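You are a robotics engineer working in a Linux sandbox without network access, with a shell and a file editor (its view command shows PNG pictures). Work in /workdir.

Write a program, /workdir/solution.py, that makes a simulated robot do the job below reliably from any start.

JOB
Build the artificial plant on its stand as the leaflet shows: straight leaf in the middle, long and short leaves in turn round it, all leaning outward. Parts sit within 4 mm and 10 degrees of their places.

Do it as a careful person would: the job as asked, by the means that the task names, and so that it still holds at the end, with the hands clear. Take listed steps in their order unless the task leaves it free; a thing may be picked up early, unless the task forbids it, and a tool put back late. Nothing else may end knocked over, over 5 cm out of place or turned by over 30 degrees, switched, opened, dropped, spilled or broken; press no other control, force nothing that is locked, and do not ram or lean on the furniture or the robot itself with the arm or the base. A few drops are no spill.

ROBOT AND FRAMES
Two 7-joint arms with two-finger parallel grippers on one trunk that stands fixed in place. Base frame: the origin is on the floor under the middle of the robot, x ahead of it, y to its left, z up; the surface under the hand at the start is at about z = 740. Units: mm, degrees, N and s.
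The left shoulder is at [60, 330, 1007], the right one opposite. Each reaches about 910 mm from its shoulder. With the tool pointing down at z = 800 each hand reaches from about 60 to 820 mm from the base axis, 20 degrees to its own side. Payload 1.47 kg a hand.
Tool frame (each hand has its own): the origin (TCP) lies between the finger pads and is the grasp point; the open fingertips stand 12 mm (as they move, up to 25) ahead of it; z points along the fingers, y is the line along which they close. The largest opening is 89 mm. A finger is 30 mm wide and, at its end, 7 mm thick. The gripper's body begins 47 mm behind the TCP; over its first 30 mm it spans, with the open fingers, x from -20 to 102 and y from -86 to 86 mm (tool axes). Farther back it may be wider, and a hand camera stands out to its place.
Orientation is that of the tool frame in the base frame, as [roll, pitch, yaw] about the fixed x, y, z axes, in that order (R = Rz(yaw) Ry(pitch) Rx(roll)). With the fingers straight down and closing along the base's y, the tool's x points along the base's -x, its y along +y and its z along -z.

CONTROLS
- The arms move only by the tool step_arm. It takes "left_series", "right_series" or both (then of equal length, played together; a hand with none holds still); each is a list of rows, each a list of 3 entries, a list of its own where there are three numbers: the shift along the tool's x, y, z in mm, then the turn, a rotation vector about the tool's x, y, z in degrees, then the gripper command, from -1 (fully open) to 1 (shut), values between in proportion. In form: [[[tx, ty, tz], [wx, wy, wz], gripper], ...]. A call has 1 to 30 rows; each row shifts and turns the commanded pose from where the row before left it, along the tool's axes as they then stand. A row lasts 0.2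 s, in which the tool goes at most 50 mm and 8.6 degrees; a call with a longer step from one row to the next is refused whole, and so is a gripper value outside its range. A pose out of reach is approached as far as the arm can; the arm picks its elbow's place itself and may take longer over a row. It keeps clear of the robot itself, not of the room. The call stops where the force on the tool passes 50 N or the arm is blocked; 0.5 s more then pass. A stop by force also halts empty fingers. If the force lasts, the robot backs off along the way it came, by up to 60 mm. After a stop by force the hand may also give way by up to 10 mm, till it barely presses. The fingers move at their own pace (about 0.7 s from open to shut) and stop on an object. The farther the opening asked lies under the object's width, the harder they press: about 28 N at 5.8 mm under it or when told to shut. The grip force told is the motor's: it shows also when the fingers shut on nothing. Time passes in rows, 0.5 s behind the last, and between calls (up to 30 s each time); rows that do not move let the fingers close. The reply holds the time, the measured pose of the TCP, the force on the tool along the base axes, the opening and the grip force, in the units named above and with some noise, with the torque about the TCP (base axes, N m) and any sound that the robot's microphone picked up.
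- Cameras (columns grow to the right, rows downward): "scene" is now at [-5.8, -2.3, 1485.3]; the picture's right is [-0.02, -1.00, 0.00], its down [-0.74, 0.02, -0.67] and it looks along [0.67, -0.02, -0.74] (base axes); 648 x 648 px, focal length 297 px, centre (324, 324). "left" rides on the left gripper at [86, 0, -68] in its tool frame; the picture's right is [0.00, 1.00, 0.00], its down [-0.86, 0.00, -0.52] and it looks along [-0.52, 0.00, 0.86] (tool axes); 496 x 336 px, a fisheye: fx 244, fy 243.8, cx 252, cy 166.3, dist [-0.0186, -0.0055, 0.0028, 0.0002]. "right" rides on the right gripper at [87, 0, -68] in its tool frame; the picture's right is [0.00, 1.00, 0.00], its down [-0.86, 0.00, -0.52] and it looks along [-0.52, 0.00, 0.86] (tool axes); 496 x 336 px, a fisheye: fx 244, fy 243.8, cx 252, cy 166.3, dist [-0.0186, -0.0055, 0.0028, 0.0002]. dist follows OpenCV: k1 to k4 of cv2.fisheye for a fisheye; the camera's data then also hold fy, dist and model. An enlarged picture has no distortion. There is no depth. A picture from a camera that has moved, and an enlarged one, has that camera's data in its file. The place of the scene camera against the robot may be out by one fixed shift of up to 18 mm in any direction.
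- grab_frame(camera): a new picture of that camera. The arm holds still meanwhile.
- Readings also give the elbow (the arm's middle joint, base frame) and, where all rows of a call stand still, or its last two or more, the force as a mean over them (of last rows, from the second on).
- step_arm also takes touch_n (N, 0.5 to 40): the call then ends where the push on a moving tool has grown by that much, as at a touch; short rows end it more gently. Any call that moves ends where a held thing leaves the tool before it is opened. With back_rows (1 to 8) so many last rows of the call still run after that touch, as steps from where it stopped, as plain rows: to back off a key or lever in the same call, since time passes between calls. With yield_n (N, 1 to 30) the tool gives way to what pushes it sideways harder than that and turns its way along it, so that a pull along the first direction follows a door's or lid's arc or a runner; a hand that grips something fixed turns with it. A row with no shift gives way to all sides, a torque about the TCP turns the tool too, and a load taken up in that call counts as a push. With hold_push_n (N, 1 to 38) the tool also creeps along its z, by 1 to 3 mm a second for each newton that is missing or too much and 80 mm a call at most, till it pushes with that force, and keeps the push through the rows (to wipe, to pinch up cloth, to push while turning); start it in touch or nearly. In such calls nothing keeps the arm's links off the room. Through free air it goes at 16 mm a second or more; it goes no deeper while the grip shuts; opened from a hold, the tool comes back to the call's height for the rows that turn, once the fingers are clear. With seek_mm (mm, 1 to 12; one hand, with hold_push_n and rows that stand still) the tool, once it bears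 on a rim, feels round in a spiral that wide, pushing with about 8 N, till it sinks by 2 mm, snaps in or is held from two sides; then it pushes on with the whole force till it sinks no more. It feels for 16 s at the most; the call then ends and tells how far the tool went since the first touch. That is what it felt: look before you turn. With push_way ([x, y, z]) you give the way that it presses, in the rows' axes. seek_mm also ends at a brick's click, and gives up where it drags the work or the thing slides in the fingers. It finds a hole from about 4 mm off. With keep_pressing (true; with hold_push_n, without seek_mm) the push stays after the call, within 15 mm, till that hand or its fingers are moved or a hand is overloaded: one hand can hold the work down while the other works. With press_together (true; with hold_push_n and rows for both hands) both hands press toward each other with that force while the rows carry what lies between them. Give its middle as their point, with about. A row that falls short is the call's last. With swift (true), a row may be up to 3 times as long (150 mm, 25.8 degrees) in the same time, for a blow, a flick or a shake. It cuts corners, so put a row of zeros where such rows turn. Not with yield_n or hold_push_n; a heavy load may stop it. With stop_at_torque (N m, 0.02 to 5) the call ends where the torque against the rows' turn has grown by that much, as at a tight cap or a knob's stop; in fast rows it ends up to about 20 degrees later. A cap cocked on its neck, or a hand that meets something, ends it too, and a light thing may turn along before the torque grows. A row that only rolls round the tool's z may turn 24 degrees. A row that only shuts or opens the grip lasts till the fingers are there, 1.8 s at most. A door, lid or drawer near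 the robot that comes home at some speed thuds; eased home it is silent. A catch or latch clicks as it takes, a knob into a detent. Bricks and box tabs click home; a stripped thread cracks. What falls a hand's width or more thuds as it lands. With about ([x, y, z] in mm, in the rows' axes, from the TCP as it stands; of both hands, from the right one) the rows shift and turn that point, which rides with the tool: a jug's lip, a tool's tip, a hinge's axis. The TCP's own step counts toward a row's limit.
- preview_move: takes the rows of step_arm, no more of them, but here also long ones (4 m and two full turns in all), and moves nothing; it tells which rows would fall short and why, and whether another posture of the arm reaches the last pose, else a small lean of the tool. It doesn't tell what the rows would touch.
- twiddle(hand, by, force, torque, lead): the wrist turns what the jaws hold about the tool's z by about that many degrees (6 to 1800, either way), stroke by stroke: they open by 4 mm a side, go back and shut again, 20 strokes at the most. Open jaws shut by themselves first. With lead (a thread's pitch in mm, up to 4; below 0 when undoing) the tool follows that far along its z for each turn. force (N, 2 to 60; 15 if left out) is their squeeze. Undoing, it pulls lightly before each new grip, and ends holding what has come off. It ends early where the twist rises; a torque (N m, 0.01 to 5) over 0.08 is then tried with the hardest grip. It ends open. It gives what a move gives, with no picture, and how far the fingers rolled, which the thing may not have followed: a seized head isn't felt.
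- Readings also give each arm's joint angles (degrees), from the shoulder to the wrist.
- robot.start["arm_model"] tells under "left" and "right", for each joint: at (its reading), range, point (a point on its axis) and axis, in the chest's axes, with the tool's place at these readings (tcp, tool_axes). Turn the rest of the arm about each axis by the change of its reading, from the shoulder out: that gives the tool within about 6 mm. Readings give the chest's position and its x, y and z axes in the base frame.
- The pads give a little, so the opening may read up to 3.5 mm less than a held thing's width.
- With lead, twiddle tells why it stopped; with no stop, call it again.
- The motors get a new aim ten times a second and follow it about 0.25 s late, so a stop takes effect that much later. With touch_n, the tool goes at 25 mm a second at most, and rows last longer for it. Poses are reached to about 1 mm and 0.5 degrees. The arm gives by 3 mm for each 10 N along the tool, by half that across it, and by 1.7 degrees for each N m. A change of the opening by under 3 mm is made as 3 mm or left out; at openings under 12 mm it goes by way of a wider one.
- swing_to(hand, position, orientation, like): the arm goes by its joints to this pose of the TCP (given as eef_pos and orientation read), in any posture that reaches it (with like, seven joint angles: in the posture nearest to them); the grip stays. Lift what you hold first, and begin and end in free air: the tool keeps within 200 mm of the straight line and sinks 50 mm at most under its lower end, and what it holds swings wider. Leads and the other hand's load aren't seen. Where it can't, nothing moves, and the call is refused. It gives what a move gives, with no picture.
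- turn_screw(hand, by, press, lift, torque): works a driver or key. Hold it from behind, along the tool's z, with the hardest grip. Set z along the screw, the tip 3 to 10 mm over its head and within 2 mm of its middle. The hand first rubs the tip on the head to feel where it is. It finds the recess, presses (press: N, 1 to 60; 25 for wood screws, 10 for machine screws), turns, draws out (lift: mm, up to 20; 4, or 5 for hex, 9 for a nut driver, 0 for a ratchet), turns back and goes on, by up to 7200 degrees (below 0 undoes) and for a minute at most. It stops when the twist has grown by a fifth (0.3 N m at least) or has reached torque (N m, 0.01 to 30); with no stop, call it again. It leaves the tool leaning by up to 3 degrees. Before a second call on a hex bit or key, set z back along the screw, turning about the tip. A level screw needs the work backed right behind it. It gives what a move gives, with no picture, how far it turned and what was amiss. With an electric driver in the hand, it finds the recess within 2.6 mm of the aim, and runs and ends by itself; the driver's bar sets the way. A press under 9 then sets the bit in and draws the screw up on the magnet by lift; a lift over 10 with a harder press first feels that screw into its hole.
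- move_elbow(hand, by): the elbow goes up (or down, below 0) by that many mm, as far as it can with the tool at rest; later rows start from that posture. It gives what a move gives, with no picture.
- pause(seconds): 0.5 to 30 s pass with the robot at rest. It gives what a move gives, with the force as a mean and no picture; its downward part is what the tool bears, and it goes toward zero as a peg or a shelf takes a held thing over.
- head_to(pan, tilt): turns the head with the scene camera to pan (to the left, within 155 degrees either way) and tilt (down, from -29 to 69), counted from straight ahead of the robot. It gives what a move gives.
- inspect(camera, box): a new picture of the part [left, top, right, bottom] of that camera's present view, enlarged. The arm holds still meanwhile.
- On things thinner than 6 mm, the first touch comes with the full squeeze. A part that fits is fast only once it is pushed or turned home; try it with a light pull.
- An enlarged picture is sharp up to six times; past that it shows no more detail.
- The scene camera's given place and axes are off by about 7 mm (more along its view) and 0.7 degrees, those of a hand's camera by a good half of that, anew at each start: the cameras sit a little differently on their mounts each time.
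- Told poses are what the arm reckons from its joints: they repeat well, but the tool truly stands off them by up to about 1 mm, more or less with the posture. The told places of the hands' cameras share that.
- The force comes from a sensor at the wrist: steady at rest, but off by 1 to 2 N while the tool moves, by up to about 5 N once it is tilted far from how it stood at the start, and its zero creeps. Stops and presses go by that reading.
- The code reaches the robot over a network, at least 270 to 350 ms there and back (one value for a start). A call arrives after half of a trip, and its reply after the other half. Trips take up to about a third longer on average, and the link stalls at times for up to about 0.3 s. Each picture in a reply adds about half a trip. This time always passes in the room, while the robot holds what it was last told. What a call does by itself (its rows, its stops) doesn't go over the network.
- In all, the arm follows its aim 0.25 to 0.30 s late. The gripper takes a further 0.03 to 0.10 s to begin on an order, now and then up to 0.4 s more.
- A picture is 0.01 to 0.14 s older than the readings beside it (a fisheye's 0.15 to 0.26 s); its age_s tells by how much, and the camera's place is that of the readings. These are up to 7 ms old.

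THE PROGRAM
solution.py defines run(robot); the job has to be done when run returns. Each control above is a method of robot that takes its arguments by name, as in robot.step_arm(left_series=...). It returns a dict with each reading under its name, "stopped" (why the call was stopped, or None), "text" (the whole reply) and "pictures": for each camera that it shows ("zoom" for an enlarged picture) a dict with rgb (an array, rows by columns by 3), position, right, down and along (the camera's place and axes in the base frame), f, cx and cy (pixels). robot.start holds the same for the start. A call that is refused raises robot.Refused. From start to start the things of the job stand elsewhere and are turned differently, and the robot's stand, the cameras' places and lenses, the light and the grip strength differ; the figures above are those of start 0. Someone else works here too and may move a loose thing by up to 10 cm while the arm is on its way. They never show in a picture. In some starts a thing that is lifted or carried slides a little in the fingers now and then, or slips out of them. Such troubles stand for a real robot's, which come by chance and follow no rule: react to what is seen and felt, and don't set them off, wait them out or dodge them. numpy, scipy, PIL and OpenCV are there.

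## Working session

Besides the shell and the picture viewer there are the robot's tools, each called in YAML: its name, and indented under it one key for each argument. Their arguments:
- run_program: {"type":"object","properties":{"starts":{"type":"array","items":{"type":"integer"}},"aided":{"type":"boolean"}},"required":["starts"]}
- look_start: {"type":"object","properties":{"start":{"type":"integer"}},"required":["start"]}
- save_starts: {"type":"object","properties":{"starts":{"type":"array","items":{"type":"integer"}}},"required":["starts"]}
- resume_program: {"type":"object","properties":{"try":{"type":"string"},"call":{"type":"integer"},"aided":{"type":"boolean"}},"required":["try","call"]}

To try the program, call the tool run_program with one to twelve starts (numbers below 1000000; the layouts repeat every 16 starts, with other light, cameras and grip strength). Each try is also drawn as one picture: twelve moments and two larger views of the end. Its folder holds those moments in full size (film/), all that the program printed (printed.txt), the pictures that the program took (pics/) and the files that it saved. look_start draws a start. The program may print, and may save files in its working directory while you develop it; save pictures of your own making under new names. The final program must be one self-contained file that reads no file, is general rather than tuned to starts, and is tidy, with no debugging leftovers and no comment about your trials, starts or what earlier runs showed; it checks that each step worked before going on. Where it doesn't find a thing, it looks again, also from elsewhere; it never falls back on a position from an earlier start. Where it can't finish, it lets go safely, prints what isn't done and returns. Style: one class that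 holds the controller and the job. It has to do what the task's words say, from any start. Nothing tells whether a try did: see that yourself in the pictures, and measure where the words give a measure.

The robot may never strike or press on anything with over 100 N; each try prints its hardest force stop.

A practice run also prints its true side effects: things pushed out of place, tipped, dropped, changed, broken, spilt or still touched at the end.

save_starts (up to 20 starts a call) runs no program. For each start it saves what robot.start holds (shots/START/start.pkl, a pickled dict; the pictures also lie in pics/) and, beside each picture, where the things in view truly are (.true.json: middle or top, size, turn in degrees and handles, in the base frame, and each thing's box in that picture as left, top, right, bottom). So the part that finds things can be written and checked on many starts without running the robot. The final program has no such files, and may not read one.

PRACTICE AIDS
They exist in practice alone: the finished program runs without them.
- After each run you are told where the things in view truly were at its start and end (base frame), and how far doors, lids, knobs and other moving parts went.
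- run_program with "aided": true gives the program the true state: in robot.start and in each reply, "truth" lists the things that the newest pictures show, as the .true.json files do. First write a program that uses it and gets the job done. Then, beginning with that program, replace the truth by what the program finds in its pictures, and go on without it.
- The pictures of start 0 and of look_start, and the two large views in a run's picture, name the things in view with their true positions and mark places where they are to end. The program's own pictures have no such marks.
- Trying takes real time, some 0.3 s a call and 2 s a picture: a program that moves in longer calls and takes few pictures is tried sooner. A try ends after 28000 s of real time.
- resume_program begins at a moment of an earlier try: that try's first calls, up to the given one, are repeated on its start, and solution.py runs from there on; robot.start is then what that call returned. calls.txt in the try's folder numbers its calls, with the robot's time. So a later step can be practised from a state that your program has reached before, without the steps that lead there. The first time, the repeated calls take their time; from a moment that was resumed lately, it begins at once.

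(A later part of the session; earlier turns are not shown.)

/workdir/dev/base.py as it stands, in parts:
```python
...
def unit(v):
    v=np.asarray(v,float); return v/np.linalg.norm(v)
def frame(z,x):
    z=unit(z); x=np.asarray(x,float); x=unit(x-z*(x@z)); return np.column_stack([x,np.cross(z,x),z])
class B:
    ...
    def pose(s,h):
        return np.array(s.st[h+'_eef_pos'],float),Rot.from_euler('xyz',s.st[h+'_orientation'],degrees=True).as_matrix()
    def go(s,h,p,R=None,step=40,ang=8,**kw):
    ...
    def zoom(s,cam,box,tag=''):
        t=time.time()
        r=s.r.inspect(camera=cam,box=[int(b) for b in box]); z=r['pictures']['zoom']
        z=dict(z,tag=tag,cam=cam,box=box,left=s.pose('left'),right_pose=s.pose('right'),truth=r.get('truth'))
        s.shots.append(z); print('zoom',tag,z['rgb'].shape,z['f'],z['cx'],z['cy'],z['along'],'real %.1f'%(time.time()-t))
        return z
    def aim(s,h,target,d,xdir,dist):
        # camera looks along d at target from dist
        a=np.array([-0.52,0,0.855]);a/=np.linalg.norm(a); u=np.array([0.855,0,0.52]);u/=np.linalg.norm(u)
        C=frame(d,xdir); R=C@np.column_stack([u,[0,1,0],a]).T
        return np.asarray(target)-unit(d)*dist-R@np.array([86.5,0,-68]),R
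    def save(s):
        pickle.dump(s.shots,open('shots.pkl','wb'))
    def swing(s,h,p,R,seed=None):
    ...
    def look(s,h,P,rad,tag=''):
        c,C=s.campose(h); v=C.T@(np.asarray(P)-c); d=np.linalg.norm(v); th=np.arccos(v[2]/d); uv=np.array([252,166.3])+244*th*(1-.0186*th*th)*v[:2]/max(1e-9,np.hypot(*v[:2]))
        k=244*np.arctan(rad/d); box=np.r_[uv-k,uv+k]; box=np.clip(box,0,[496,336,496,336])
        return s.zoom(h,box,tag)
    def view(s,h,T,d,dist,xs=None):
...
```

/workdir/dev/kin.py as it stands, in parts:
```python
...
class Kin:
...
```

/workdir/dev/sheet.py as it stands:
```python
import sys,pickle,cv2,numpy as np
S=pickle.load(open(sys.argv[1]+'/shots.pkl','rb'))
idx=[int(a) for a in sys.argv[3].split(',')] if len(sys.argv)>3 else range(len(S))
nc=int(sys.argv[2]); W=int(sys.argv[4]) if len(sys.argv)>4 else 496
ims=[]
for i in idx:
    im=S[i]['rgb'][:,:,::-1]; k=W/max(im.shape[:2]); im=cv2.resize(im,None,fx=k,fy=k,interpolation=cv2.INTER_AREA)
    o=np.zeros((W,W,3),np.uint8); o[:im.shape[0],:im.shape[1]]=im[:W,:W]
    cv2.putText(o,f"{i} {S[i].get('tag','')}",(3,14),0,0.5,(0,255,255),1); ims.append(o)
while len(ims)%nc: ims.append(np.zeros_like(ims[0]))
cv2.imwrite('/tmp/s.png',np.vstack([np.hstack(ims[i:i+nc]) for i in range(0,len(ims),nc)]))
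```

run_program:
  starts: [0,2]
  aided: true

```text
start 0: the program ran to its end; ended at 94 s after 51 calls; force stops 0; side effects: none; picture: runs/007_start0/film.png
truly, at the start (base frame, mm): three-legged plant stand middle [705.0, -63.0, 774.0], turned -90.0 degrees; clay pot middle [679.0, 103.0, 789.0], turned 15.0 degrees; cement weight middle [525.0, 340.0, 766.0], turned -4.0 degrees; pebble disc middle [537.0, -179.0, 761.0], turned 92.0 degrees; long leaf middle [713.0, -238.0, 748.0], turned -25.0 degrees; short leaf middle [664.0, 306.0, 751.0], turned 99.0 degrees; long leaf middle [681.0, -372.0, 746.0], turned -32.0 degrees; short leaf middle [919.0, 213.0, 751.0], turned 178.0 degrees; long leaf middle [759.0, -462.0, 748.0], turned -108.0 degrees; short leaf middle [487.0, 29.0, 751.0], turned 87.0 degrees; straight leaf middle [900.0, -493.0, 745.0], turned -32.0 degrees
truly, at the end (base frame, mm): three-legged plant stand middle [705.0, -63.0, 774.0], turned -90.0 degrees; clay pot middle [679.0, 103.0, 789.0], turned 15.0 degrees; cement weight middle [525.0, 340.0, 766.0], turned -4.0 degrees; pebble disc middle [537.0, -179.0, 761.0], turned 92.0 degrees; long leaf middle [713.0, -238.0, 748.0], turned -25.0 degrees; short leaf middle [664.0, 306.0, 751.0], turned 99.0 degrees; long leaf middle [681.0, -372.0, 746.0], turned -32.0 degrees; short leaf middle [919.0, 213.0, 751.0], turned 178.0 degrees; long leaf middle [759.0, -462.0, 748.0], turned -108.0 degrees; short leaf middle [487.0, 29.0, 751.0], turned 87.0 degrees; straight leaf middle [900.0, -493.0, 745.0], turned -32.0 degrees

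start 2: the program ran to its end; ended at 81 s after 50 calls; force stops 0; side effects: none; picture: runs/007_start2/film.png
truly, at the start (base frame, mm): three-legged plant stand middle [676.0, -34.0, 774.0], turned 144.0 degrees; clay pot middle [620.0, 190.0, 789.0], turned -90.0 degrees; cement weight middle [559.0, 356.0, 766.0], turned -159.0 degrees; pebble disc middle [524.0, -225.0, 761.0], turned -174.0 degrees; long leaf middle [480.0, 28.0, 748.0], turned -19.0 degrees; short leaf middle [742.0, 427.0, 751.0], turned 173.0 degrees; long leaf middle [786.0, -216.0, 746.0], turned 175.0 degrees; short leaf middle [773.0, 235.0, 814.0], turned 90.0 degrees; long leaf middle [693.0, -367.0, 755.0], turned -155.0 degrees; short leaf middle [701.0, 144.0, 751.0], turned 18.0 degrees; straight leaf middle [790.0, -396.0, 745.0], turned 120.0 degrees
truly, at the end (base frame, mm): three-legged plant stand middle [676.0, -34.0, 774.0], turned 144.0 degrees; clay pot middle [620.0, 190.0, 789.0], turned -90.0 degrees; cement weight middle [559.0, 356.0, 766.0], turned -159.0 degrees; pebble disc middle [524.0, -225.0, 761.0], turned -174.0 degrees; long leaf middle [480.0, 28.0, 748.0], turned -19.0 degrees; short leaf middle [742.0, 427.0, 751.0], turned 173.0 degrees; long leaf middle [786.0, -216.0, 746.0], turned 175.0 degrees; short leaf middle [773.0, 235.0, 814.0], turned 90.0 degrees; long leaf middle [693.0, -367.0, 755.0], turned -155.0 degrees; short leaf middle [701.0, 144.0, 751.0], turned 18.0 degrees; straight leaf middle [790.0, -396.0, 745.0], turned 120.0 degrees
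```

```bash
cd /workdir; grep -v ^zoom runs/007_start0/log.txt | cut -c1-130; grep -c refused runs/007_start2/log.txt; python dev/sheet.py runs/007_start0 6 0,1,2,3,4,5,6,7,8,9,10,11,12,13,14,15,16,17,18,19,20,21,22,23 300
```

```text
swing left [ 300  620 1100] err [ 0.   0.5 -0.5] 0.1 None [-46. -30.  -2. 126.  -5.  71.  12.] [-43.7, -29.6, -3.6, 126.3, -5.7, 7
swing right [ 300 -620 1100] err [0.1 0.  0.4] 0.1 None [-46. -30.  -2. 126.  -5.  71.  12.] [-44.7, -29.7, -2.9, 126.2, -5.1, 71.
swing left [ 651.  480. 1097.] err [ 0.1 -0.9 -0.2] 0.5 None [-18.   4.   1. 103.  12.  44. -23.] [-20.2, 3.8, 3.7, 102.8, 12.0, 4
swing left [ 681.  130. 1097.] err [ 0.4  1.  -0.2] 0.1 None [ 22.  13.  -2.  92. -14.  47.  27.] [20.1, 12.5, 0.6, 91.7, -14.8, 4
swing left [ 409.  250. 1142.] err [ 0.6 -0.5  0.4] 0.3 None [ 15. -53.   3. 146. -12.  48.  23.] [14.4, -53.2, 3.1, 146.6, -11.7,
swing left [ 492. -131. 1037.] err [ 0.7  0.5 -0.1] 0.2 None [ 47.   7.   0. 113.  -0.  23.   0.] [42.5, 6.8, 4.4, 113.2, -1.0, 23
swing left [ 501. -141.  897.] err [ 0.1 -0.8  0.6] 0.1 None [ 47.  22.   0. 118.  -0.   3.   0.] [47.0, 21.5, 0.0, 118.3, 0.4, 3.
swing left [ 459. -205.  881.] err [-0.1 -0.5  0.4] 0.2 None [ 72.  49.  -6.  69. -47.  75. 137.] [72.3, 49.7, -6.5, 68.4, -46.1, 
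swing left [ 466. -134.  903.] err [-0.4 -0.4 -0.3] 0.2 None [ 63.  24. -10. 102. -21.  44. 173.] [62.5, 23.7, -9.9, 101.9, -21.3,
swing left [ 568. -102.  881.] err [-0.3 -0.5 -0.2] 0.1 None [  22.   49.    5.   69.   47.   75. -137.] [20.1, 49.5, 9.0, 69.1, 4
swing left [454. -90. 871.] err [-0.3 -0.1 -0.2] 0.2 None [ 38.  32.   9. 141.   2. -59.  -6.] [38.3, 31.7, 9.7, 141.1, 2.1, -58.7
swing left [ 300  620 1100] err [1.  0.  0.3] 0.2 None [-50. -30.   1. 126.  -3.  71.  11.] [-48.1, -29.4, -0.3, 126.0, -3.5, 71.4
swing right [ 651. -480. 1097.] err [ 0.6  0.8 -0.6] 0.2 None [-18.   4.   1. 103.  12.  44. -23.] [-21.1, 3.7, 4.8, 103.0, 11.8, 
swing right [ 681. -130. 1097.] err [ 0.2 -0.8  0.3] 0.2 None [ 22.  13.  -2.  92. -14.  47.  27.] [20.8, 12.4, -0.3, 91.8, -14.2,
swing right [ 409. -250. 1142.] err [ 0.8  0.4 -0.3] 0.1 None [ 15. -53.   3. 146. -12.  48.  23.] [14.5, -53.0, 3.1, 146.3, -11.8
swing right [ 474. -199. 1037.] err [-0.5 -0.3  0.2] 0.2 None [ 18. -32.  -1. 151.  -1.  25.   0.] [17.7, -32.7, -0.2, 150.9, -0.3
swing right [ 487. -195.  897.] err [-0.8 -0.   0.1] 0.3 None [ 18. -10.  -0. 160.  -0.  -7.   0.] [17.1, -10.6, 0.4, 160.0, -0.4,
swing right [ 526. -261.  881.] err [-0.2 -0.7  0.5] 0.2 None [ -14.   17.    3.  119.   51.   70. -156.] [-15.5, 16.6, 3.9, 119.2
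swing right [ 466. -224.  903.] err [-1.1 -0.4 -0.3] 0.2 None [  51.  -15.  -43.  145.   15.   35. -173.] [50.5, -15.7, -42.5, 145
swing right [ 481. -118.  881.] err [-0.4 -0.2  0.4] 0.3 None [ 51.  17.  -4. 119. -50.  70. 156.] [51.7, 16.3, -5.4, 119.7, -50.3
swing right [ 421. -216.  871.] err [-0.4 -0.3 -0.3] 0.4 None [ 22.  26.  -4. 176.  -0. -88.   2.] [22.1, 25.9, -5.1, 175.6, -1.2,
swing right [ 300 -620 1100] err [-0.5  1.   0.6] 0.2 None [-46. -30.  -2. 126.  -5.  71.  12.] [-44.8, -29.8, -2.7, 126.3, -5.3, 
1
```

View /tmp/s.png

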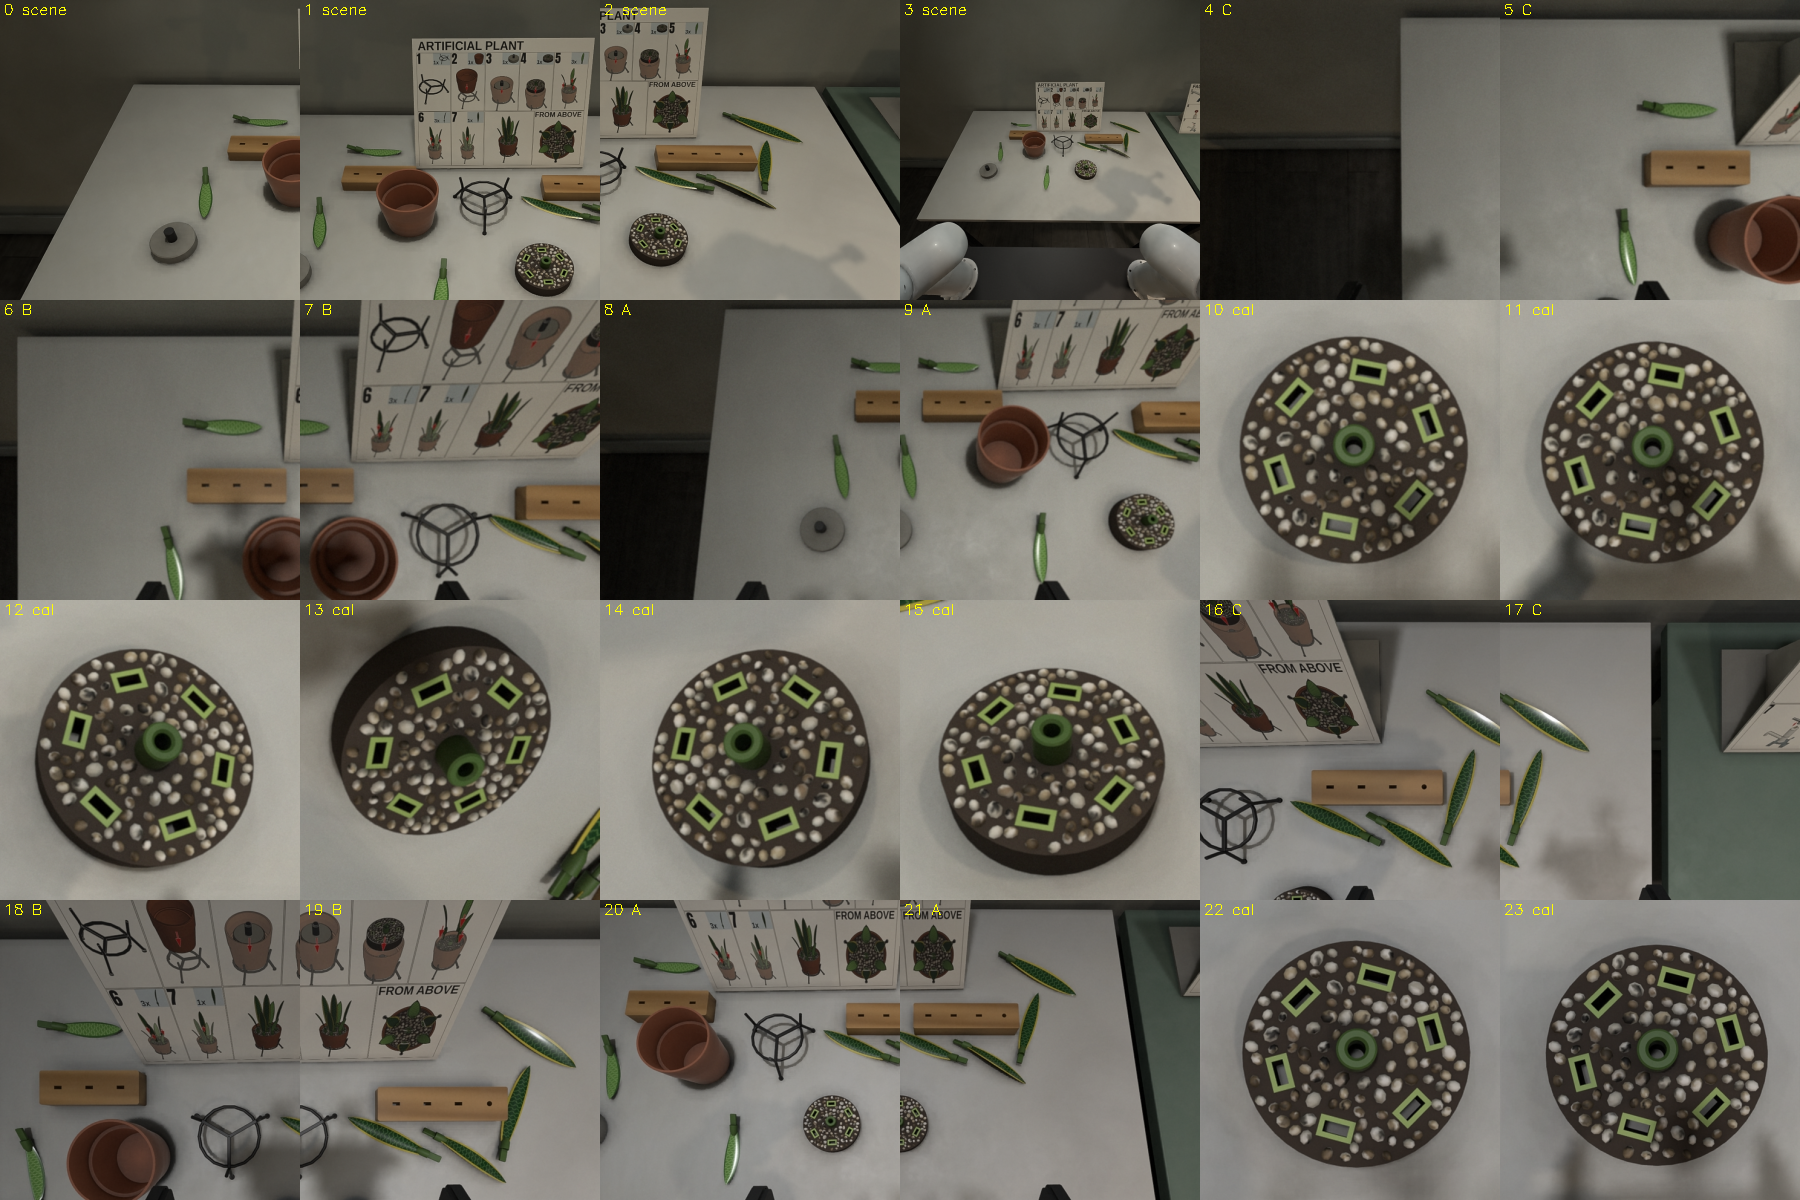

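```bash
cd /workdir; cat dev/base.py dev/kin.py > solution.py; cat >> solution.py <<'E'
import builtins
LOG=open('log.txt','w')
def print(*a): builtins.print(*a,file=LOG,flush=True)
def run(robot):
    np.set_printoptions(suppress=True)
    b=B(robot); b.K={h:Kin(robot.start,h) for h in('left','right')}
    truth={}
    def note(z):
        for t in z['truth'] or []: truth[t['name'],tuple(t['centre'])]=t
    def cam(h,c,d,x):
        p,R=b.aim(h,np.array(c,float),d,x,0); return b.swing(h,p,R)
    def tiles(h,tag):
        for box in ([90,10,262,220],[242,10,414,220]): note(b.zoom(h,box,tag))
    def park(h):
        sg=1 if h=='left' else -1
        return b.swing(h,[300,sg*620,1100],frame([.1,.2*sg,-1],[.6,sg,0]))
    for h,sg in (('left',1),('right',-1)): park(h)
    robot.head_to(pan=0,tilt=48)
    for box in ([100,190,300,390],[224,170,424,370],[348,190,548,390],[60,130,588,500]): note(b.zoom('scene',box,'scene'))
    disc=[t['centre'] for t in truth.values() if t['name']=='pebble disc'][0]; disc=np.array([disc[0],disc[1],765.])
    dn=np.array([0,0,-1.])
    def orbit(h,T,tag,rad,sub=(),els=(.7,1.6),dist=260):
        sg=1 if h=='left' else -1
        out=unit(T*[1,1,0]-[60,sg*330,0]); side=np.cross([0,0,1],out)
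        for k in els:
          for a in np.radians([-100,-50,0,50,100] if k>0 else [0]):
            d=dn+k*(np.cos(a)*out+np.sin(a)*side)
            if b.view(h,T,d,dist):
                b.look(h,T,rad,tag)
                for P in sub: b.look(h,P,32,tag+' base')
    for h,sg in (('left',1),('right',-1)):
        for c in ([380,420,1230],[660,420,1200],[660,130,1200],[380,130,1230]):
            if cam(h,np.array(c)*[1,sg,1],[0,0,-1],[1,0,0]): tiles(h,'survey')
        out=unit(disc*[1,1,0]-[60,sg*330,0]); side=np.cross([0,0,1],out)
        for d,x,dist in ((dn+.1*out,out,380),(dn+.1*out,out,240),(dn+.3*out+.3*side,side,240),(dn+.9*out,-out+.5*side,260),(dn+.3*out-.3*side,-side,240)):
            if b.swing(h,*b.aim(h,disc,d,x,dist)): b.look(h,disc,75,'cal')
        p,R=b.pose(h); b.go(h,p+[0,0,120])
        for name,c,hh,d in (('long leaf',[480,28],'right',69.5),('short leaf',[408,308],'left',47),('straight leaf',[528,-370],'right',82)):
            t=[t for t in truth.values() if t['name']==name and np.hypot(*(np.array(t['centre'][:2])-c))<5]
            if t and hh==h:
                y=np.radians(t[0]['yaw']); ax=np.array([-np.sin(y),np.cos(y),0]); T=np.r_[c,748.]
                orbit(h,T,name,d+35,[T-ax*d+[0,0,5]],(0,1.0,2.2),290)
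        if disc[0]==433 and h=='left':
            for t in list(truth.values()):
                if t['name'] in('clay pot','cement weight','three-legged plant stand'): orbit(h,np.array(t['centre']),t['name'],85,(),(0,.9),330)
        park(h)
    b.save(); pickle.dump(list(truth.values()),open('truth.pkl','wb'))
E
```

```text
(no output)
```

run_program:
  starts: [0,1,2,3,5,7,8,10,12,14,15]
  aided: true

```text
start 0: the program ran to its end; ended at 88 s after 55 calls; force stops 0; side effects: none; picture: runs/008_start0/film.png
truly, at the start (base frame, mm): three-legged plant stand middle [705.0, -63.0, 774.0], turned -90.0 degrees; clay pot middle [679.0, 103.0, 789.0], turned 15.0 degrees; cement weight middle [525.0, 340.0, 766.0], turned -4.0 degrees; pebble disc middle [537.0, -179.0, 761.0], turned 92.0 degrees; long leaf middle [713.0, -238.0, 748.0], turned -25.0 degrees; short leaf middle [664.0, 306.0, 751.0], turned 99.0 degrees; long leaf middle [681.0, -372.0, 746.0], turned -32.0 degrees; short leaf middle [919.0, 213.0, 751.0], turned 178.0 degrees; long leaf middle [759.0, -462.0, 748.0], turned -108.0 degrees; short leaf middle [487.0, 29.0, 751.0], turned 87.0 degrees; straight leaf middle [900.0, -493.0, 745.0], turned -32.0 degrees
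truly, at the end (base frame, mm): three-legged plant stand middle [705.0, -63.0, 774.0], turned -90.0 degrees; clay pot middle [679.0, 103.0, 789.0], turned 15.0 degrees; cement weight middle [525.0, 340.0, 766.0], turned -4.0 degrees; pebble disc middle [537.0, -179.0, 761.0], turned 92.0 degrees; long leaf middle [713.0, -238.0, 748.0], turned -25.0 degrees; short leaf middle [664.0, 306.0, 751.0], turned 99.0 degrees; long leaf middle [681.0, -372.0, 746.0], turned -32.0 degrees; short leaf middle [919.0, 213.0, 751.0], turned 178.0 degrees; long leaf middle [759.0, -462.0, 748.0], turned -108.0 degrees; short leaf middle [487.0, 29.0, 751.0], turned 87.0 degrees; straight leaf middle [900.0, -493.0, 745.0], turned -32.0 degrees

start 1: the program ran to its end; ended at 87 s after 55 calls; force stops 0; side effects: none; picture: runs/008_start1/film.png
truly, at the start (base frame, mm): three-legged plant stand middle [647.0, 0.0, 774.0], turned -90.0 degrees; clay pot middle [494.0, 178.0, 789.0], turned -73.0 degrees; cement weight middle [424.0, 344.0, 766.0], turned 175.0 degrees; pebble disc middle [526.0, -216.0, 761.0], turned 160.0 degrees; long leaf middle [726.0, -113.0, 748.0], turned 81.0 degrees; short leaf middle [671.0, 345.0, 751.0], turned -34.0 degrees; long leaf middle [596.0, -226.0, 760.0], turned -60.0 degrees; short leaf middle [811.0, 281.0, 751.0], turned 172.0 degrees; long leaf middle [494.0, -324.0, 746.0], turned -113.0 degrees; short leaf middle [778.0, 85.0, 751.0], turned -166.0 degrees; straight leaf middle [743.0, -429.0, 745.0], turned -89.0 degrees; short leaf rack middle [757.0, 261.0, 754.0], turned -99.0 degrees
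truly, at the end (base frame, mm): three-legged plant stand middle [647.0, 0.0, 774.0], turned -90.0 degrees; clay pot middle [494.0, 178.0, 789.0], turned -73.0 degrees; cement weight middle [424.0, 344.0, 766.0], turned 175.0 degrees; pebble disc middle [526.0, -216.0, 761.0], turned 160.0 degrees; long leaf middle [726.0, -113.0, 748.0], turned 81.0 degrees; short leaf middle [671.0, 345.0, 751.0], turned -34.0 degrees; long leaf middle [596.0, -226.0, 760.0], turned -60.0 degrees; short leaf middle [811.0, 281.0, 751.0], turned 172.0 degrees; long leaf middle [494.0, -324.0, 746.0], turned -113.0 degrees; short leaf middle [778.0, 85.0, 751.0], turned -166.0 degrees; straight leaf middle [743.0, -429.0, 745.0], turned -89.0 degrees

start 2: the program ran to its end; ended at 129 s after 88 calls; force stops 0; side effects: none; picture: runs/008_start2/film.png
truly, at the start (base frame, mm): three-legged plant stand middle [676.0, -34.0, 774.0], turned 144.0 degrees; clay pot middle [620.0, 190.0, 789.0], turned -90.0 degrees; cement weight middle [559.0, 356.0, 766.0], turned -159.0 degrees; pebble disc middle [524.0, -225.0, 761.0], turned -174.0 degrees; long leaf middle [480.0, 28.0, 748.0], turned -19.0 degrees; short leaf middle [742.0, 427.0, 751.0], turned 173.0 degrees; long leaf middle [786.0, -216.0, 746.0], turned 175.0 degrees; short leaf middle [773.0, 235.0, 814.0], turned 90.0 degrees; long leaf middle [693.0, -367.0, 755.0], turned -155.0 degrees; short leaf middle [701.0, 144.0, 751.0], turned 18.0 degrees; straight leaf middle [790.0, -396.0, 745.0], turned 120.0 degrees
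truly, at the end (base frame, mm): three-legged plant stand middle [676.0, -34.0, 774.0], turned 144.0 degrees; clay pot middle [620.0, 190.0, 789.0], turned -90.0 degrees; cement weight middle [559.0, 356.0, 766.0], turned -159.0 degrees; pebble disc middle [524.0, -225.0, 761.0], turned -174.0 degrees; long leaf middle [480.0, 28.0, 748.0], turned -19.0 degrees; short leaf middle [742.0, 427.0, 751.0], turned 173.0 degrees; long leaf middle [786.0, -216.0, 746.0], turned 175.0 degrees; short leaf middle [773.0, 235.0, 814.0], turned 90.0 degrees; long leaf middle [693.0, -367.0, 755.0], turned -155.0 degrees; short leaf middle [701.0, 144.0, 751.0], turned 18.0 degrees; straight leaf middle [790.0, -396.0, 745.0], turned 120.0 degrees

start 3: the program ran to its end; ended at 154 s after 91 calls; force stops 0; side effects: none; picture: runs/008_start3/film.png
truly, at the start (base frame, mm): three-legged plant stand middle [514.0, 121.0, 774.0], turned -82.0 degrees; clay pot middle [562.0, 318.0, 789.0], turned 20.0 degrees; cement weight middle [650.0, 546.0, 766.0], turned 70.0 degrees; pebble disc middle [433.0, -81.0, 761.0], turned 167.0 degrees; long leaf middle [647.0, -133.0, 748.0], turned -26.0 degrees; short leaf middle [898.0, 415.0, 751.0], turned 49.0 degrees; long leaf middle [738.0, -222.0, 766.0], turned -88.0 degrees; short leaf middle [698.0, 296.0, 751.0], turned 16.0 degrees; long leaf middle [633.0, -384.0, 746.0], turned -9.0 degrees; short leaf middle [709.0, 74.0, 751.0], turned 132.0 degrees; straight leaf middle [554.0, -323.0, 745.0], turned 117.0 degrees
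truly, at the end (base frame, mm): three-legged plant stand middle [514.0, 121.0, 774.0], turned -82.0 degrees; clay pot middle [562.0, 318.0, 789.0], turned 20.0 degrees; cement weight middle [650.0, 546.0, 766.0], turned 70.0 degrees; pebble disc middle [433.0, -81.0, 761.0], turned 167.0 degrees; long leaf middle [647.0, -133.0, 748.0], turned -26.0 degrees; short leaf middle [898.0, 415.0, 751.0], turned 49.0 degrees; long leaf middle [738.0, -222.0, 766.0], turned -88.0 degrees; short leaf middle [698.0, 296.0, 751.0], turned 16.0 degrees; long leaf middle [633.0, -384.0, 746.0], turned -9.0 degrees; short leaf middle [709.0, 74.0, 751.0], turned 132.0 degrees; straight leaf middle [554.0, -323.0, 745.0], turned 117.0 degrees

start 5: the program ran to its end; ended at 177 s after 118 calls; force stops 0; side effects: none; picture: runs/008_start5/film.png
truly, at the start (base frame, mm): three-legged plant stand middle [542.0, 65.0, 774.0], turned -161.0 degrees; clay pot middle [620.0, 240.0, 789.0], turned -90.0 degrees; cement weight middle [641.0, 380.0, 766.0], turned 157.0 degrees; pebble disc middle [482.0, -145.0, 761.0], turned -115.0 degrees; long leaf middle [714.0, -71.0, 748.0], turned 75.0 degrees; short leaf middle [408.0, 308.0, 751.0], turned -40.0 degrees; long leaf middle [796.0, -286.0, 748.0], turned 153.0 degrees; short leaf middle [775.0, 221.0, 814.0], turned 91.0 degrees; long leaf middle [681.0, -396.0, 748.0], turned 144.0 degrees; short leaf middle [755.0, 130.0, 761.0], turned 37.0 degrees; straight leaf middle [528.0, -370.0, 745.0], turned 118.0 degrees; short leaf rack middle [757.0, 221.0, 754.0], turned -89.0 degrees; long leaf rack middle [663.0, -231.0, 754.0], turned -94.0 degrees
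truly, at the end (base frame, mm): three-legged plant stand middle [542.0, 65.0, 774.0], turned -161.0 degrees; clay pot middle [620.0, 240.0, 789.0], turned -90.0 degrees; cement weight middle [641.0, 380.0, 766.0], turned 157.0 degrees; pebble disc middle [482.0, -145.0, 761.0], turned -115.0 degrees; long leaf middle [714.0, -71.0, 748.0], turned 75.0 degrees; short leaf middle [408.0, 308.0, 751.0], turned -40.0 degrees; long leaf middle [796.0, -286.0, 748.0], turned 153.0 degrees; short leaf middle [775.0, 221.0, 814.0], turned 91.0 degrees; long leaf middle [681.0, -396.0, 748.0], turned 144.0 degrees; short leaf middle [755.0, 130.0, 761.0], turned 37.0 degrees; straight leaf middle [528.0, -370.0, 745.0], turned 118.0 degrees

start 7: the program ran to its end; ended at 91 s after 55 calls; force stops 0; side effects: none; picture: runs/008_start7/film.png
truly, at the start (base frame, mm): three-legged plant stand middle [709.0, 43.0, 774.0], turned 88.0 degrees; clay pot middle [488.0, 130.0, 789.0], turned -106.0 degrees; cement weight middle [541.0, 385.0, 766.0], turned -68.0 degrees; pebble disc middle [462.0, -66.0, 761.0], turned -77.0 degrees; long leaf middle [740.0, -188.0, 836.0], turned 90.0 degrees; short leaf middle [871.0, 377.0, 751.0], turned -178.0 degrees; long leaf middle [512.0, -275.0, 748.0], turned -26.0 degrees; short leaf middle [739.0, 201.0, 751.0], turned 148.0 degrees; long leaf middle [650.0, -382.0, 748.0], turned -173.0 degrees; short leaf middle [669.0, -211.0, 751.0], turned -15.0 degrees; straight leaf middle [758.0, -329.0, 770.0], turned 94.0 degrees; long leaf rack middle [725.0, -270.0, 754.0], turned -90.0 degrees
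truly, at the end (base frame, mm): three-legged plant stand middle [709.0, 43.0, 774.0], turned 88.0 degrees; clay pot middle [488.0, 130.0, 789.0], turned -106.0 degrees; cement weight middle [541.0, 385.0, 766.0], turned -68.0 degrees; pebble disc middle [462.0, -66.0, 761.0], turned -77.0 degrees; long leaf middle [740.0, -188.0, 836.0], turned 90.0 degrees; short leaf middle [871.0, 377.0, 751.0], turned -178.0 degrees; long leaf middle [512.0, -275.0, 748.0], turned -26.0 degrees; short leaf middle [739.0, 201.0, 751.0], turned 148.0 degrees; long leaf middle [650.0, -382.0, 748.0], turned -173.0 degrees; short leaf middle [669.0, -211.0, 751.0], turned -15.0 degrees; straight leaf middle [758.0, -329.0, 770.0], turned 94.0 degrees

start 8: the program ran to its end; ended at 87 s after 55 calls; force stops 0; side effects: none; picture: runs/008_start8/film.png
truly, at the start (base frame, mm): three-legged plant stand middle [645.0, -29.0, 774.0], turned -7.0 degrees; clay pot middle [624.0, 144.0, 789.0], turned 83.0 degrees; cement weight middle [468.0, 283.0, 766.0], turned -26.0 degrees; pebble disc middle [541.0, -188.0, 761.0], turned -1.0 degrees; long leaf middle [709.0, -147.0, 748.0], turned -119.0 degrees; short leaf middle [706.0, 420.0, 751.0], turned -138.0 degrees; long leaf middle [657.0, -204.0, 748.0], turned 48.0 degrees; short leaf middle [716.0, 188.0, 796.0], turned -66.0 degrees; long leaf middle [676.0, -501.0, 748.0], turned 74.0 degrees; short leaf middle [819.0, -9.0, 751.0], turned 139.0 degrees; straight leaf middle [870.0, -419.0, 745.0], turned 126.0 degrees
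truly, at the end (base frame, mm): three-legged plant stand middle [645.0, -29.0, 774.0], turned -7.0 degrees; clay pot middle [624.0, 144.0, 789.0], turned 83.0 degrees; cement weight middle [468.0, 283.0, 766.0], turned -26.0 degrees; pebble disc middle [473.0, -162.0, 761.0], turned -2.0 degrees; long leaf middle [709.0, -147.0, 748.0], turned -119.0 degrees; short leaf middle [706.0, 420.0, 751.0], turned -138.0 degrees; long leaf middle [657.0, -204.0, 748.0], turned 48.0 degrees; short leaf middle [716.0, 188.0, 796.0], turned -66.0 degrees; long leaf middle [676.0, -501.0, 748.0], turned 74.0 degrees; short leaf middle [819.0, -9.0, 751.0], turned 139.0 degrees; straight leaf middle [870.0, -419.0, 745.0], turned 126.0 degrees

start 10: the program ran to its end; ended at 91 s after 55 calls; force stops 0; side effects: none; picture: runs/008_start10/film.png
truly, at the start (base frame, mm): three-legged plant stand middle [647.0, 100.0, 774.0], turned -90.0 degrees; clay pot middle [626.0, 263.0, 789.0], turned -170.0 degrees; cement weight middle [558.0, 463.0, 766.0], turned -51.0 degrees; pebble disc middle [543.0, -73.0, 761.0], turned 29.0 degrees; long leaf middle [551.0, 82.0, 748.0], turned 62.0 degrees; short leaf middle [753.0, 465.0, 751.0], turned 83.0 degrees; long leaf middle [698.0, -55.0, 766.0], turned -99.0 degrees; short leaf middle [779.0, 362.0, 814.0], turned 94.0 degrees; long leaf middle [628.0, -212.0, 746.0], turned -5.0 degrees; short leaf middle [769.0, 87.0, 751.0], turned 158.0 degrees; straight leaf middle [720.0, -386.0, 745.0], turned 129.0 degrees; long leaf rack middle [708.0, -123.0, 754.0], turned -88.0 degrees
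truly, at the end (base frame, mm): three-legged plant stand middle [647.0, 100.0, 774.0], turned -90.0 degrees; clay pot middle [626.0, 263.0, 789.0], turned -170.0 degrees; cement weight middle [558.0, 463.0, 766.0], turned -51.0 degrees; pebble disc middle [543.0, -73.0, 761.0], turned 29.0 degrees; long leaf middle [551.0, 82.0, 748.0], turned 62.0 degrees; short leaf middle [753.0, 465.0, 751.0], turned 83.0 degrees; long leaf middle [698.0, -55.0, 766.0], turned -99.0 degrees; short leaf middle [779.0, 362.0, 814.0], turned 94.0 degrees; long leaf middle [628.0, -212.0, 746.0], turned -5.0 degrees; short leaf middle [769.0, 87.0, 751.0], turned 158.0 degrees; straight leaf middle [720.0, -386.0, 745.0], turned 129.0 degrees

start 12: the program ran to its end; ended at 93 s after 54 calls; force stops 0; side effects: none; picture: runs/008_start12/film.png
truly, at the start (base frame, mm): three-legged plant stand middle [615.0, 10.0, 774.0], turned 38.0 degrees; clay pot middle [620.0, 190.0, 789.0], turned -90.0 degrees; cement weight middle [750.0, 436.0, 766.0], turned -111.0 degrees; pebble disc middle [445.0, -195.0, 761.0], turned 149.0 degrees; long leaf middle [651.0, -161.0, 748.0], turned -53.0 degrees; short leaf middle [582.0, 334.0, 751.0], turned -147.0 degrees; long leaf middle [672.0, -221.0, 749.0], turned 0.0 degrees; short leaf middle [855.0, 217.0, 814.0], turned 94.0 degrees; long leaf middle [614.0, -329.0, 748.0], turned 154.0 degrees; short leaf middle [859.0, 162.0, 814.0], turned 94.0 degrees; straight leaf middle [725.0, -353.0, 849.0], turned -90.0 degrees; long leaf rack middle [725.0, -270.0, 754.0], turned -90.0 degrees
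truly, at the end (base frame, mm): three-legged plant stand middle [615.0, 10.0, 774.0], turned 38.0 degrees; clay pot middle [620.0, 190.0, 789.0], turned -90.0 degrees; cement weight middle [750.0, 436.0, 766.0], turned -111.0 degrees; pebble disc middle [445.0, -195.0, 761.0], turned 149.0 degrees; long leaf middle [651.0, -161.0, 748.0], turned -53.0 degrees; short leaf middle [582.0, 334.0, 751.0], turned -147.0 degrees; long leaf middle [672.0, -221.0, 749.0], turned 0.0 degrees; short leaf middle [855.0, 217.0, 814.0], turned 94.0 degrees; long leaf middle [614.0, -329.0, 748.0], turned 154.0 degrees; short leaf middle [859.0, 162.0, 814.0], turned 94.0 degrees; straight leaf middle [725.0, -353.0, 849.0], turned -90.0 degrees

start 14: the program ran to its end; ended at 91 s after 55 calls; force stops 0; side effects: none; picture: runs/008_start14/film.png
truly, at the start (base frame, mm): three-legged plant stand middle [588.0, 28.0, 774.0], turned -38.0 degrees; clay pot middle [616.0, 230.0, 789.0], turned -90.0 degrees; cement weight middle [458.0, 292.0, 766.0], turned 58.0 degrees; pebble disc middle [541.0, -155.0, 761.0], turned 88.0 degrees; long leaf middle [773.0, -58.0, 748.0], turned -168.0 degrees; short leaf middle [653.0, 380.0, 751.0], turned -37.0 degrees; long leaf middle [615.0, -306.0, 750.0], turned 133.0 degrees; short leaf middle [779.0, 324.0, 814.0], turned 80.0 degrees; long leaf middle [513.0, -260.0, 748.0], turned -91.0 degrees; short leaf middle [761.0, 134.0, 751.0], turned 121.0 degrees; straight leaf middle [558.0, -365.0, 745.0], turned -19.0 degrees; long leaf rack middle [724.0, -229.0, 754.0], turned -100.0 degrees
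truly, at the end (base frame, mm): three-legged plant stand middle [588.0, 28.0, 774.0], turned -38.0 degrees; clay pot middle [616.0, 230.0, 789.0], turned -90.0 degrees; cement weight middle [458.0, 292.0, 766.0], turned 58.0 degrees; pebble disc middle [541.0, -155.0, 761.0], turned 88.0 degrees; long leaf middle [773.0, -58.0, 748.0], turned -168.0 degrees; short leaf middle [653.0, 380.0, 751.0], turned -37.0 degrees; long leaf middle [615.0, -306.0, 750.0], turned 133.0 degrees; short leaf middle [779.0, 324.0, 814.0], turned 80.0 degrees; long leaf middle [513.0, -260.0, 748.0], turned -91.0 degrees; short leaf middle [761.0, 134.0, 751.0], turned 121.0 degrees; straight leaf middle [558.0, -365.0, 745.0], turned -19.0 degrees

start 15: the program ran to its end; ended at 92 s after 55 calls; force stops 0; side effects: none; picture: runs/008_start15/film.png
truly, at the start (base frame, mm): three-legged plant stand middle [517.0, 102.0, 774.0], turned 145.0 degrees; clay pot middle [528.0, 357.0, 789.0], turned -94.0 degrees; cement weight middle [585.0, 563.0, 766.0], turned -91.0 degrees; pebble disc middle [472.0, -95.0, 761.0], turned 61.0 degrees; long leaf middle [670.0, -100.0, 748.0], turned 176.0 degrees; short leaf middle [659.0, 391.0, 751.0], turned -20.0 degrees; long leaf middle [772.0, -161.0, 836.0], turned 92.0 degrees; short leaf middle [697.0, 378.0, 751.0], turned -7.0 degrees; long leaf middle [811.0, -250.0, 762.0], turned 91.0 degrees; short leaf middle [735.0, 197.0, 751.0], turned 76.0 degrees; straight leaf middle [622.0, -311.0, 745.0], turned -9.0 degrees; long leaf rack middle [758.0, -189.0, 754.0], turned -88.0 degrees; short leaf rack middle [755.0, 335.0, 754.0], turned -90.0 degrees
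truly, at the end (base frame, mm): three-legged plant stand middle [517.0, 102.0, 774.0], turned 145.0 degrees; clay pot middle [528.0, 357.0, 789.0], turned -94.0 degrees; cement weight middle [585.0, 563.0, 766.0], turned -91.0 degrees; pebble disc middle [472.0, -95.0, 761.0], turned 61.0 degrees; long leaf middle [670.0, -100.0, 748.0], turned 176.0 degrees; short leaf middle [659.0, 391.0, 751.0], turned -20.0 degrees; long leaf middle [772.0, -161.0, 836.0], turned 92.0 degrees; short leaf middle [697.0, 378.0, 751.0], turned -7.0 degrees; long leaf middle [811.0, -250.0, 762.0], turned 91.0 degrees; short leaf middle [735.0, 197.0, 751.0], turned 76.0 degrees; straight leaf middle [622.0, -311.0, 745.0], turned -9.0 degrees
```

```bash
cd /workdir
cat > /tmp/t.py <<'E'
import pickle,cv2,numpy as np
rows=[]
for s,ids in ((1,[2,14,19,20]),(2,[1,18,19,25]),(12,[2,18,20,24]),(15,[0,7,18,22])):
    S=pickle.load(open(f'runs/008_start{s}/shots.pkl','rb'))
    a=[];b=[]
    for i in ids:
        im=S[i]['rgb'].astype(np.float32); L=np.log(cv2.GaussianBlur(im,(0,0),.7)+12)
        g=2.5*L[...,1]-1.5*L[...,0]-L[...,2]
        br=im.mean(2); m=br>np.percentile(br,60); 
        print(s,i,S[i]['tag'],np.median(im[m],0),np.median(g[m]).round(2))
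        g=g-np.median(g[m])
        a.append(cv2.resize(S[i]['rgb'][...,::-1],(236,236),interpolation=cv2.INTER_AREA)); a.append(cv2.resize(cv2.applyColorMap(np.uint8(np.clip(g*128+64,0,255)),cv2.COLORMAP_JET),(236,236),interpolation=cv2.INTER_AREA))
    rows.append(np.hstack(a))
cv2.imwrite('/tmp/s.png',np.vstack(rows))
E
python /tmp/t.py
```

```text
1 2 scene [145. 138. 130.] -0.0
1 14 cal [146. 150. 148.] 0.05
1 19 survey [126. 129. 126.] 0.04
1 20 survey [135. 136. 132.] 0.04
2 1 scene [169. 165. 155.] 0.03
2 18 survey [201. 191. 177.] 0.01
2 19 survey [167. 161. 150.] 0.02
2 25 cal [174. 168. 156.] 0.01
12 2 scene [165. 162. 153.] 0.04
12 18 survey [179. 179. 169.] 0.05
12 20 survey [163. 160. 148.] 0.05
12 24 cal [206. 207. 197.] 0.05
15 0 scene [172. 165. 156.] -0.01
15 7 survey [193. 189. 182.] 0.01
15 18 survey [195. 184. 174.] -0.02
15 22 survey [163. 155. 147.] -0.01
```

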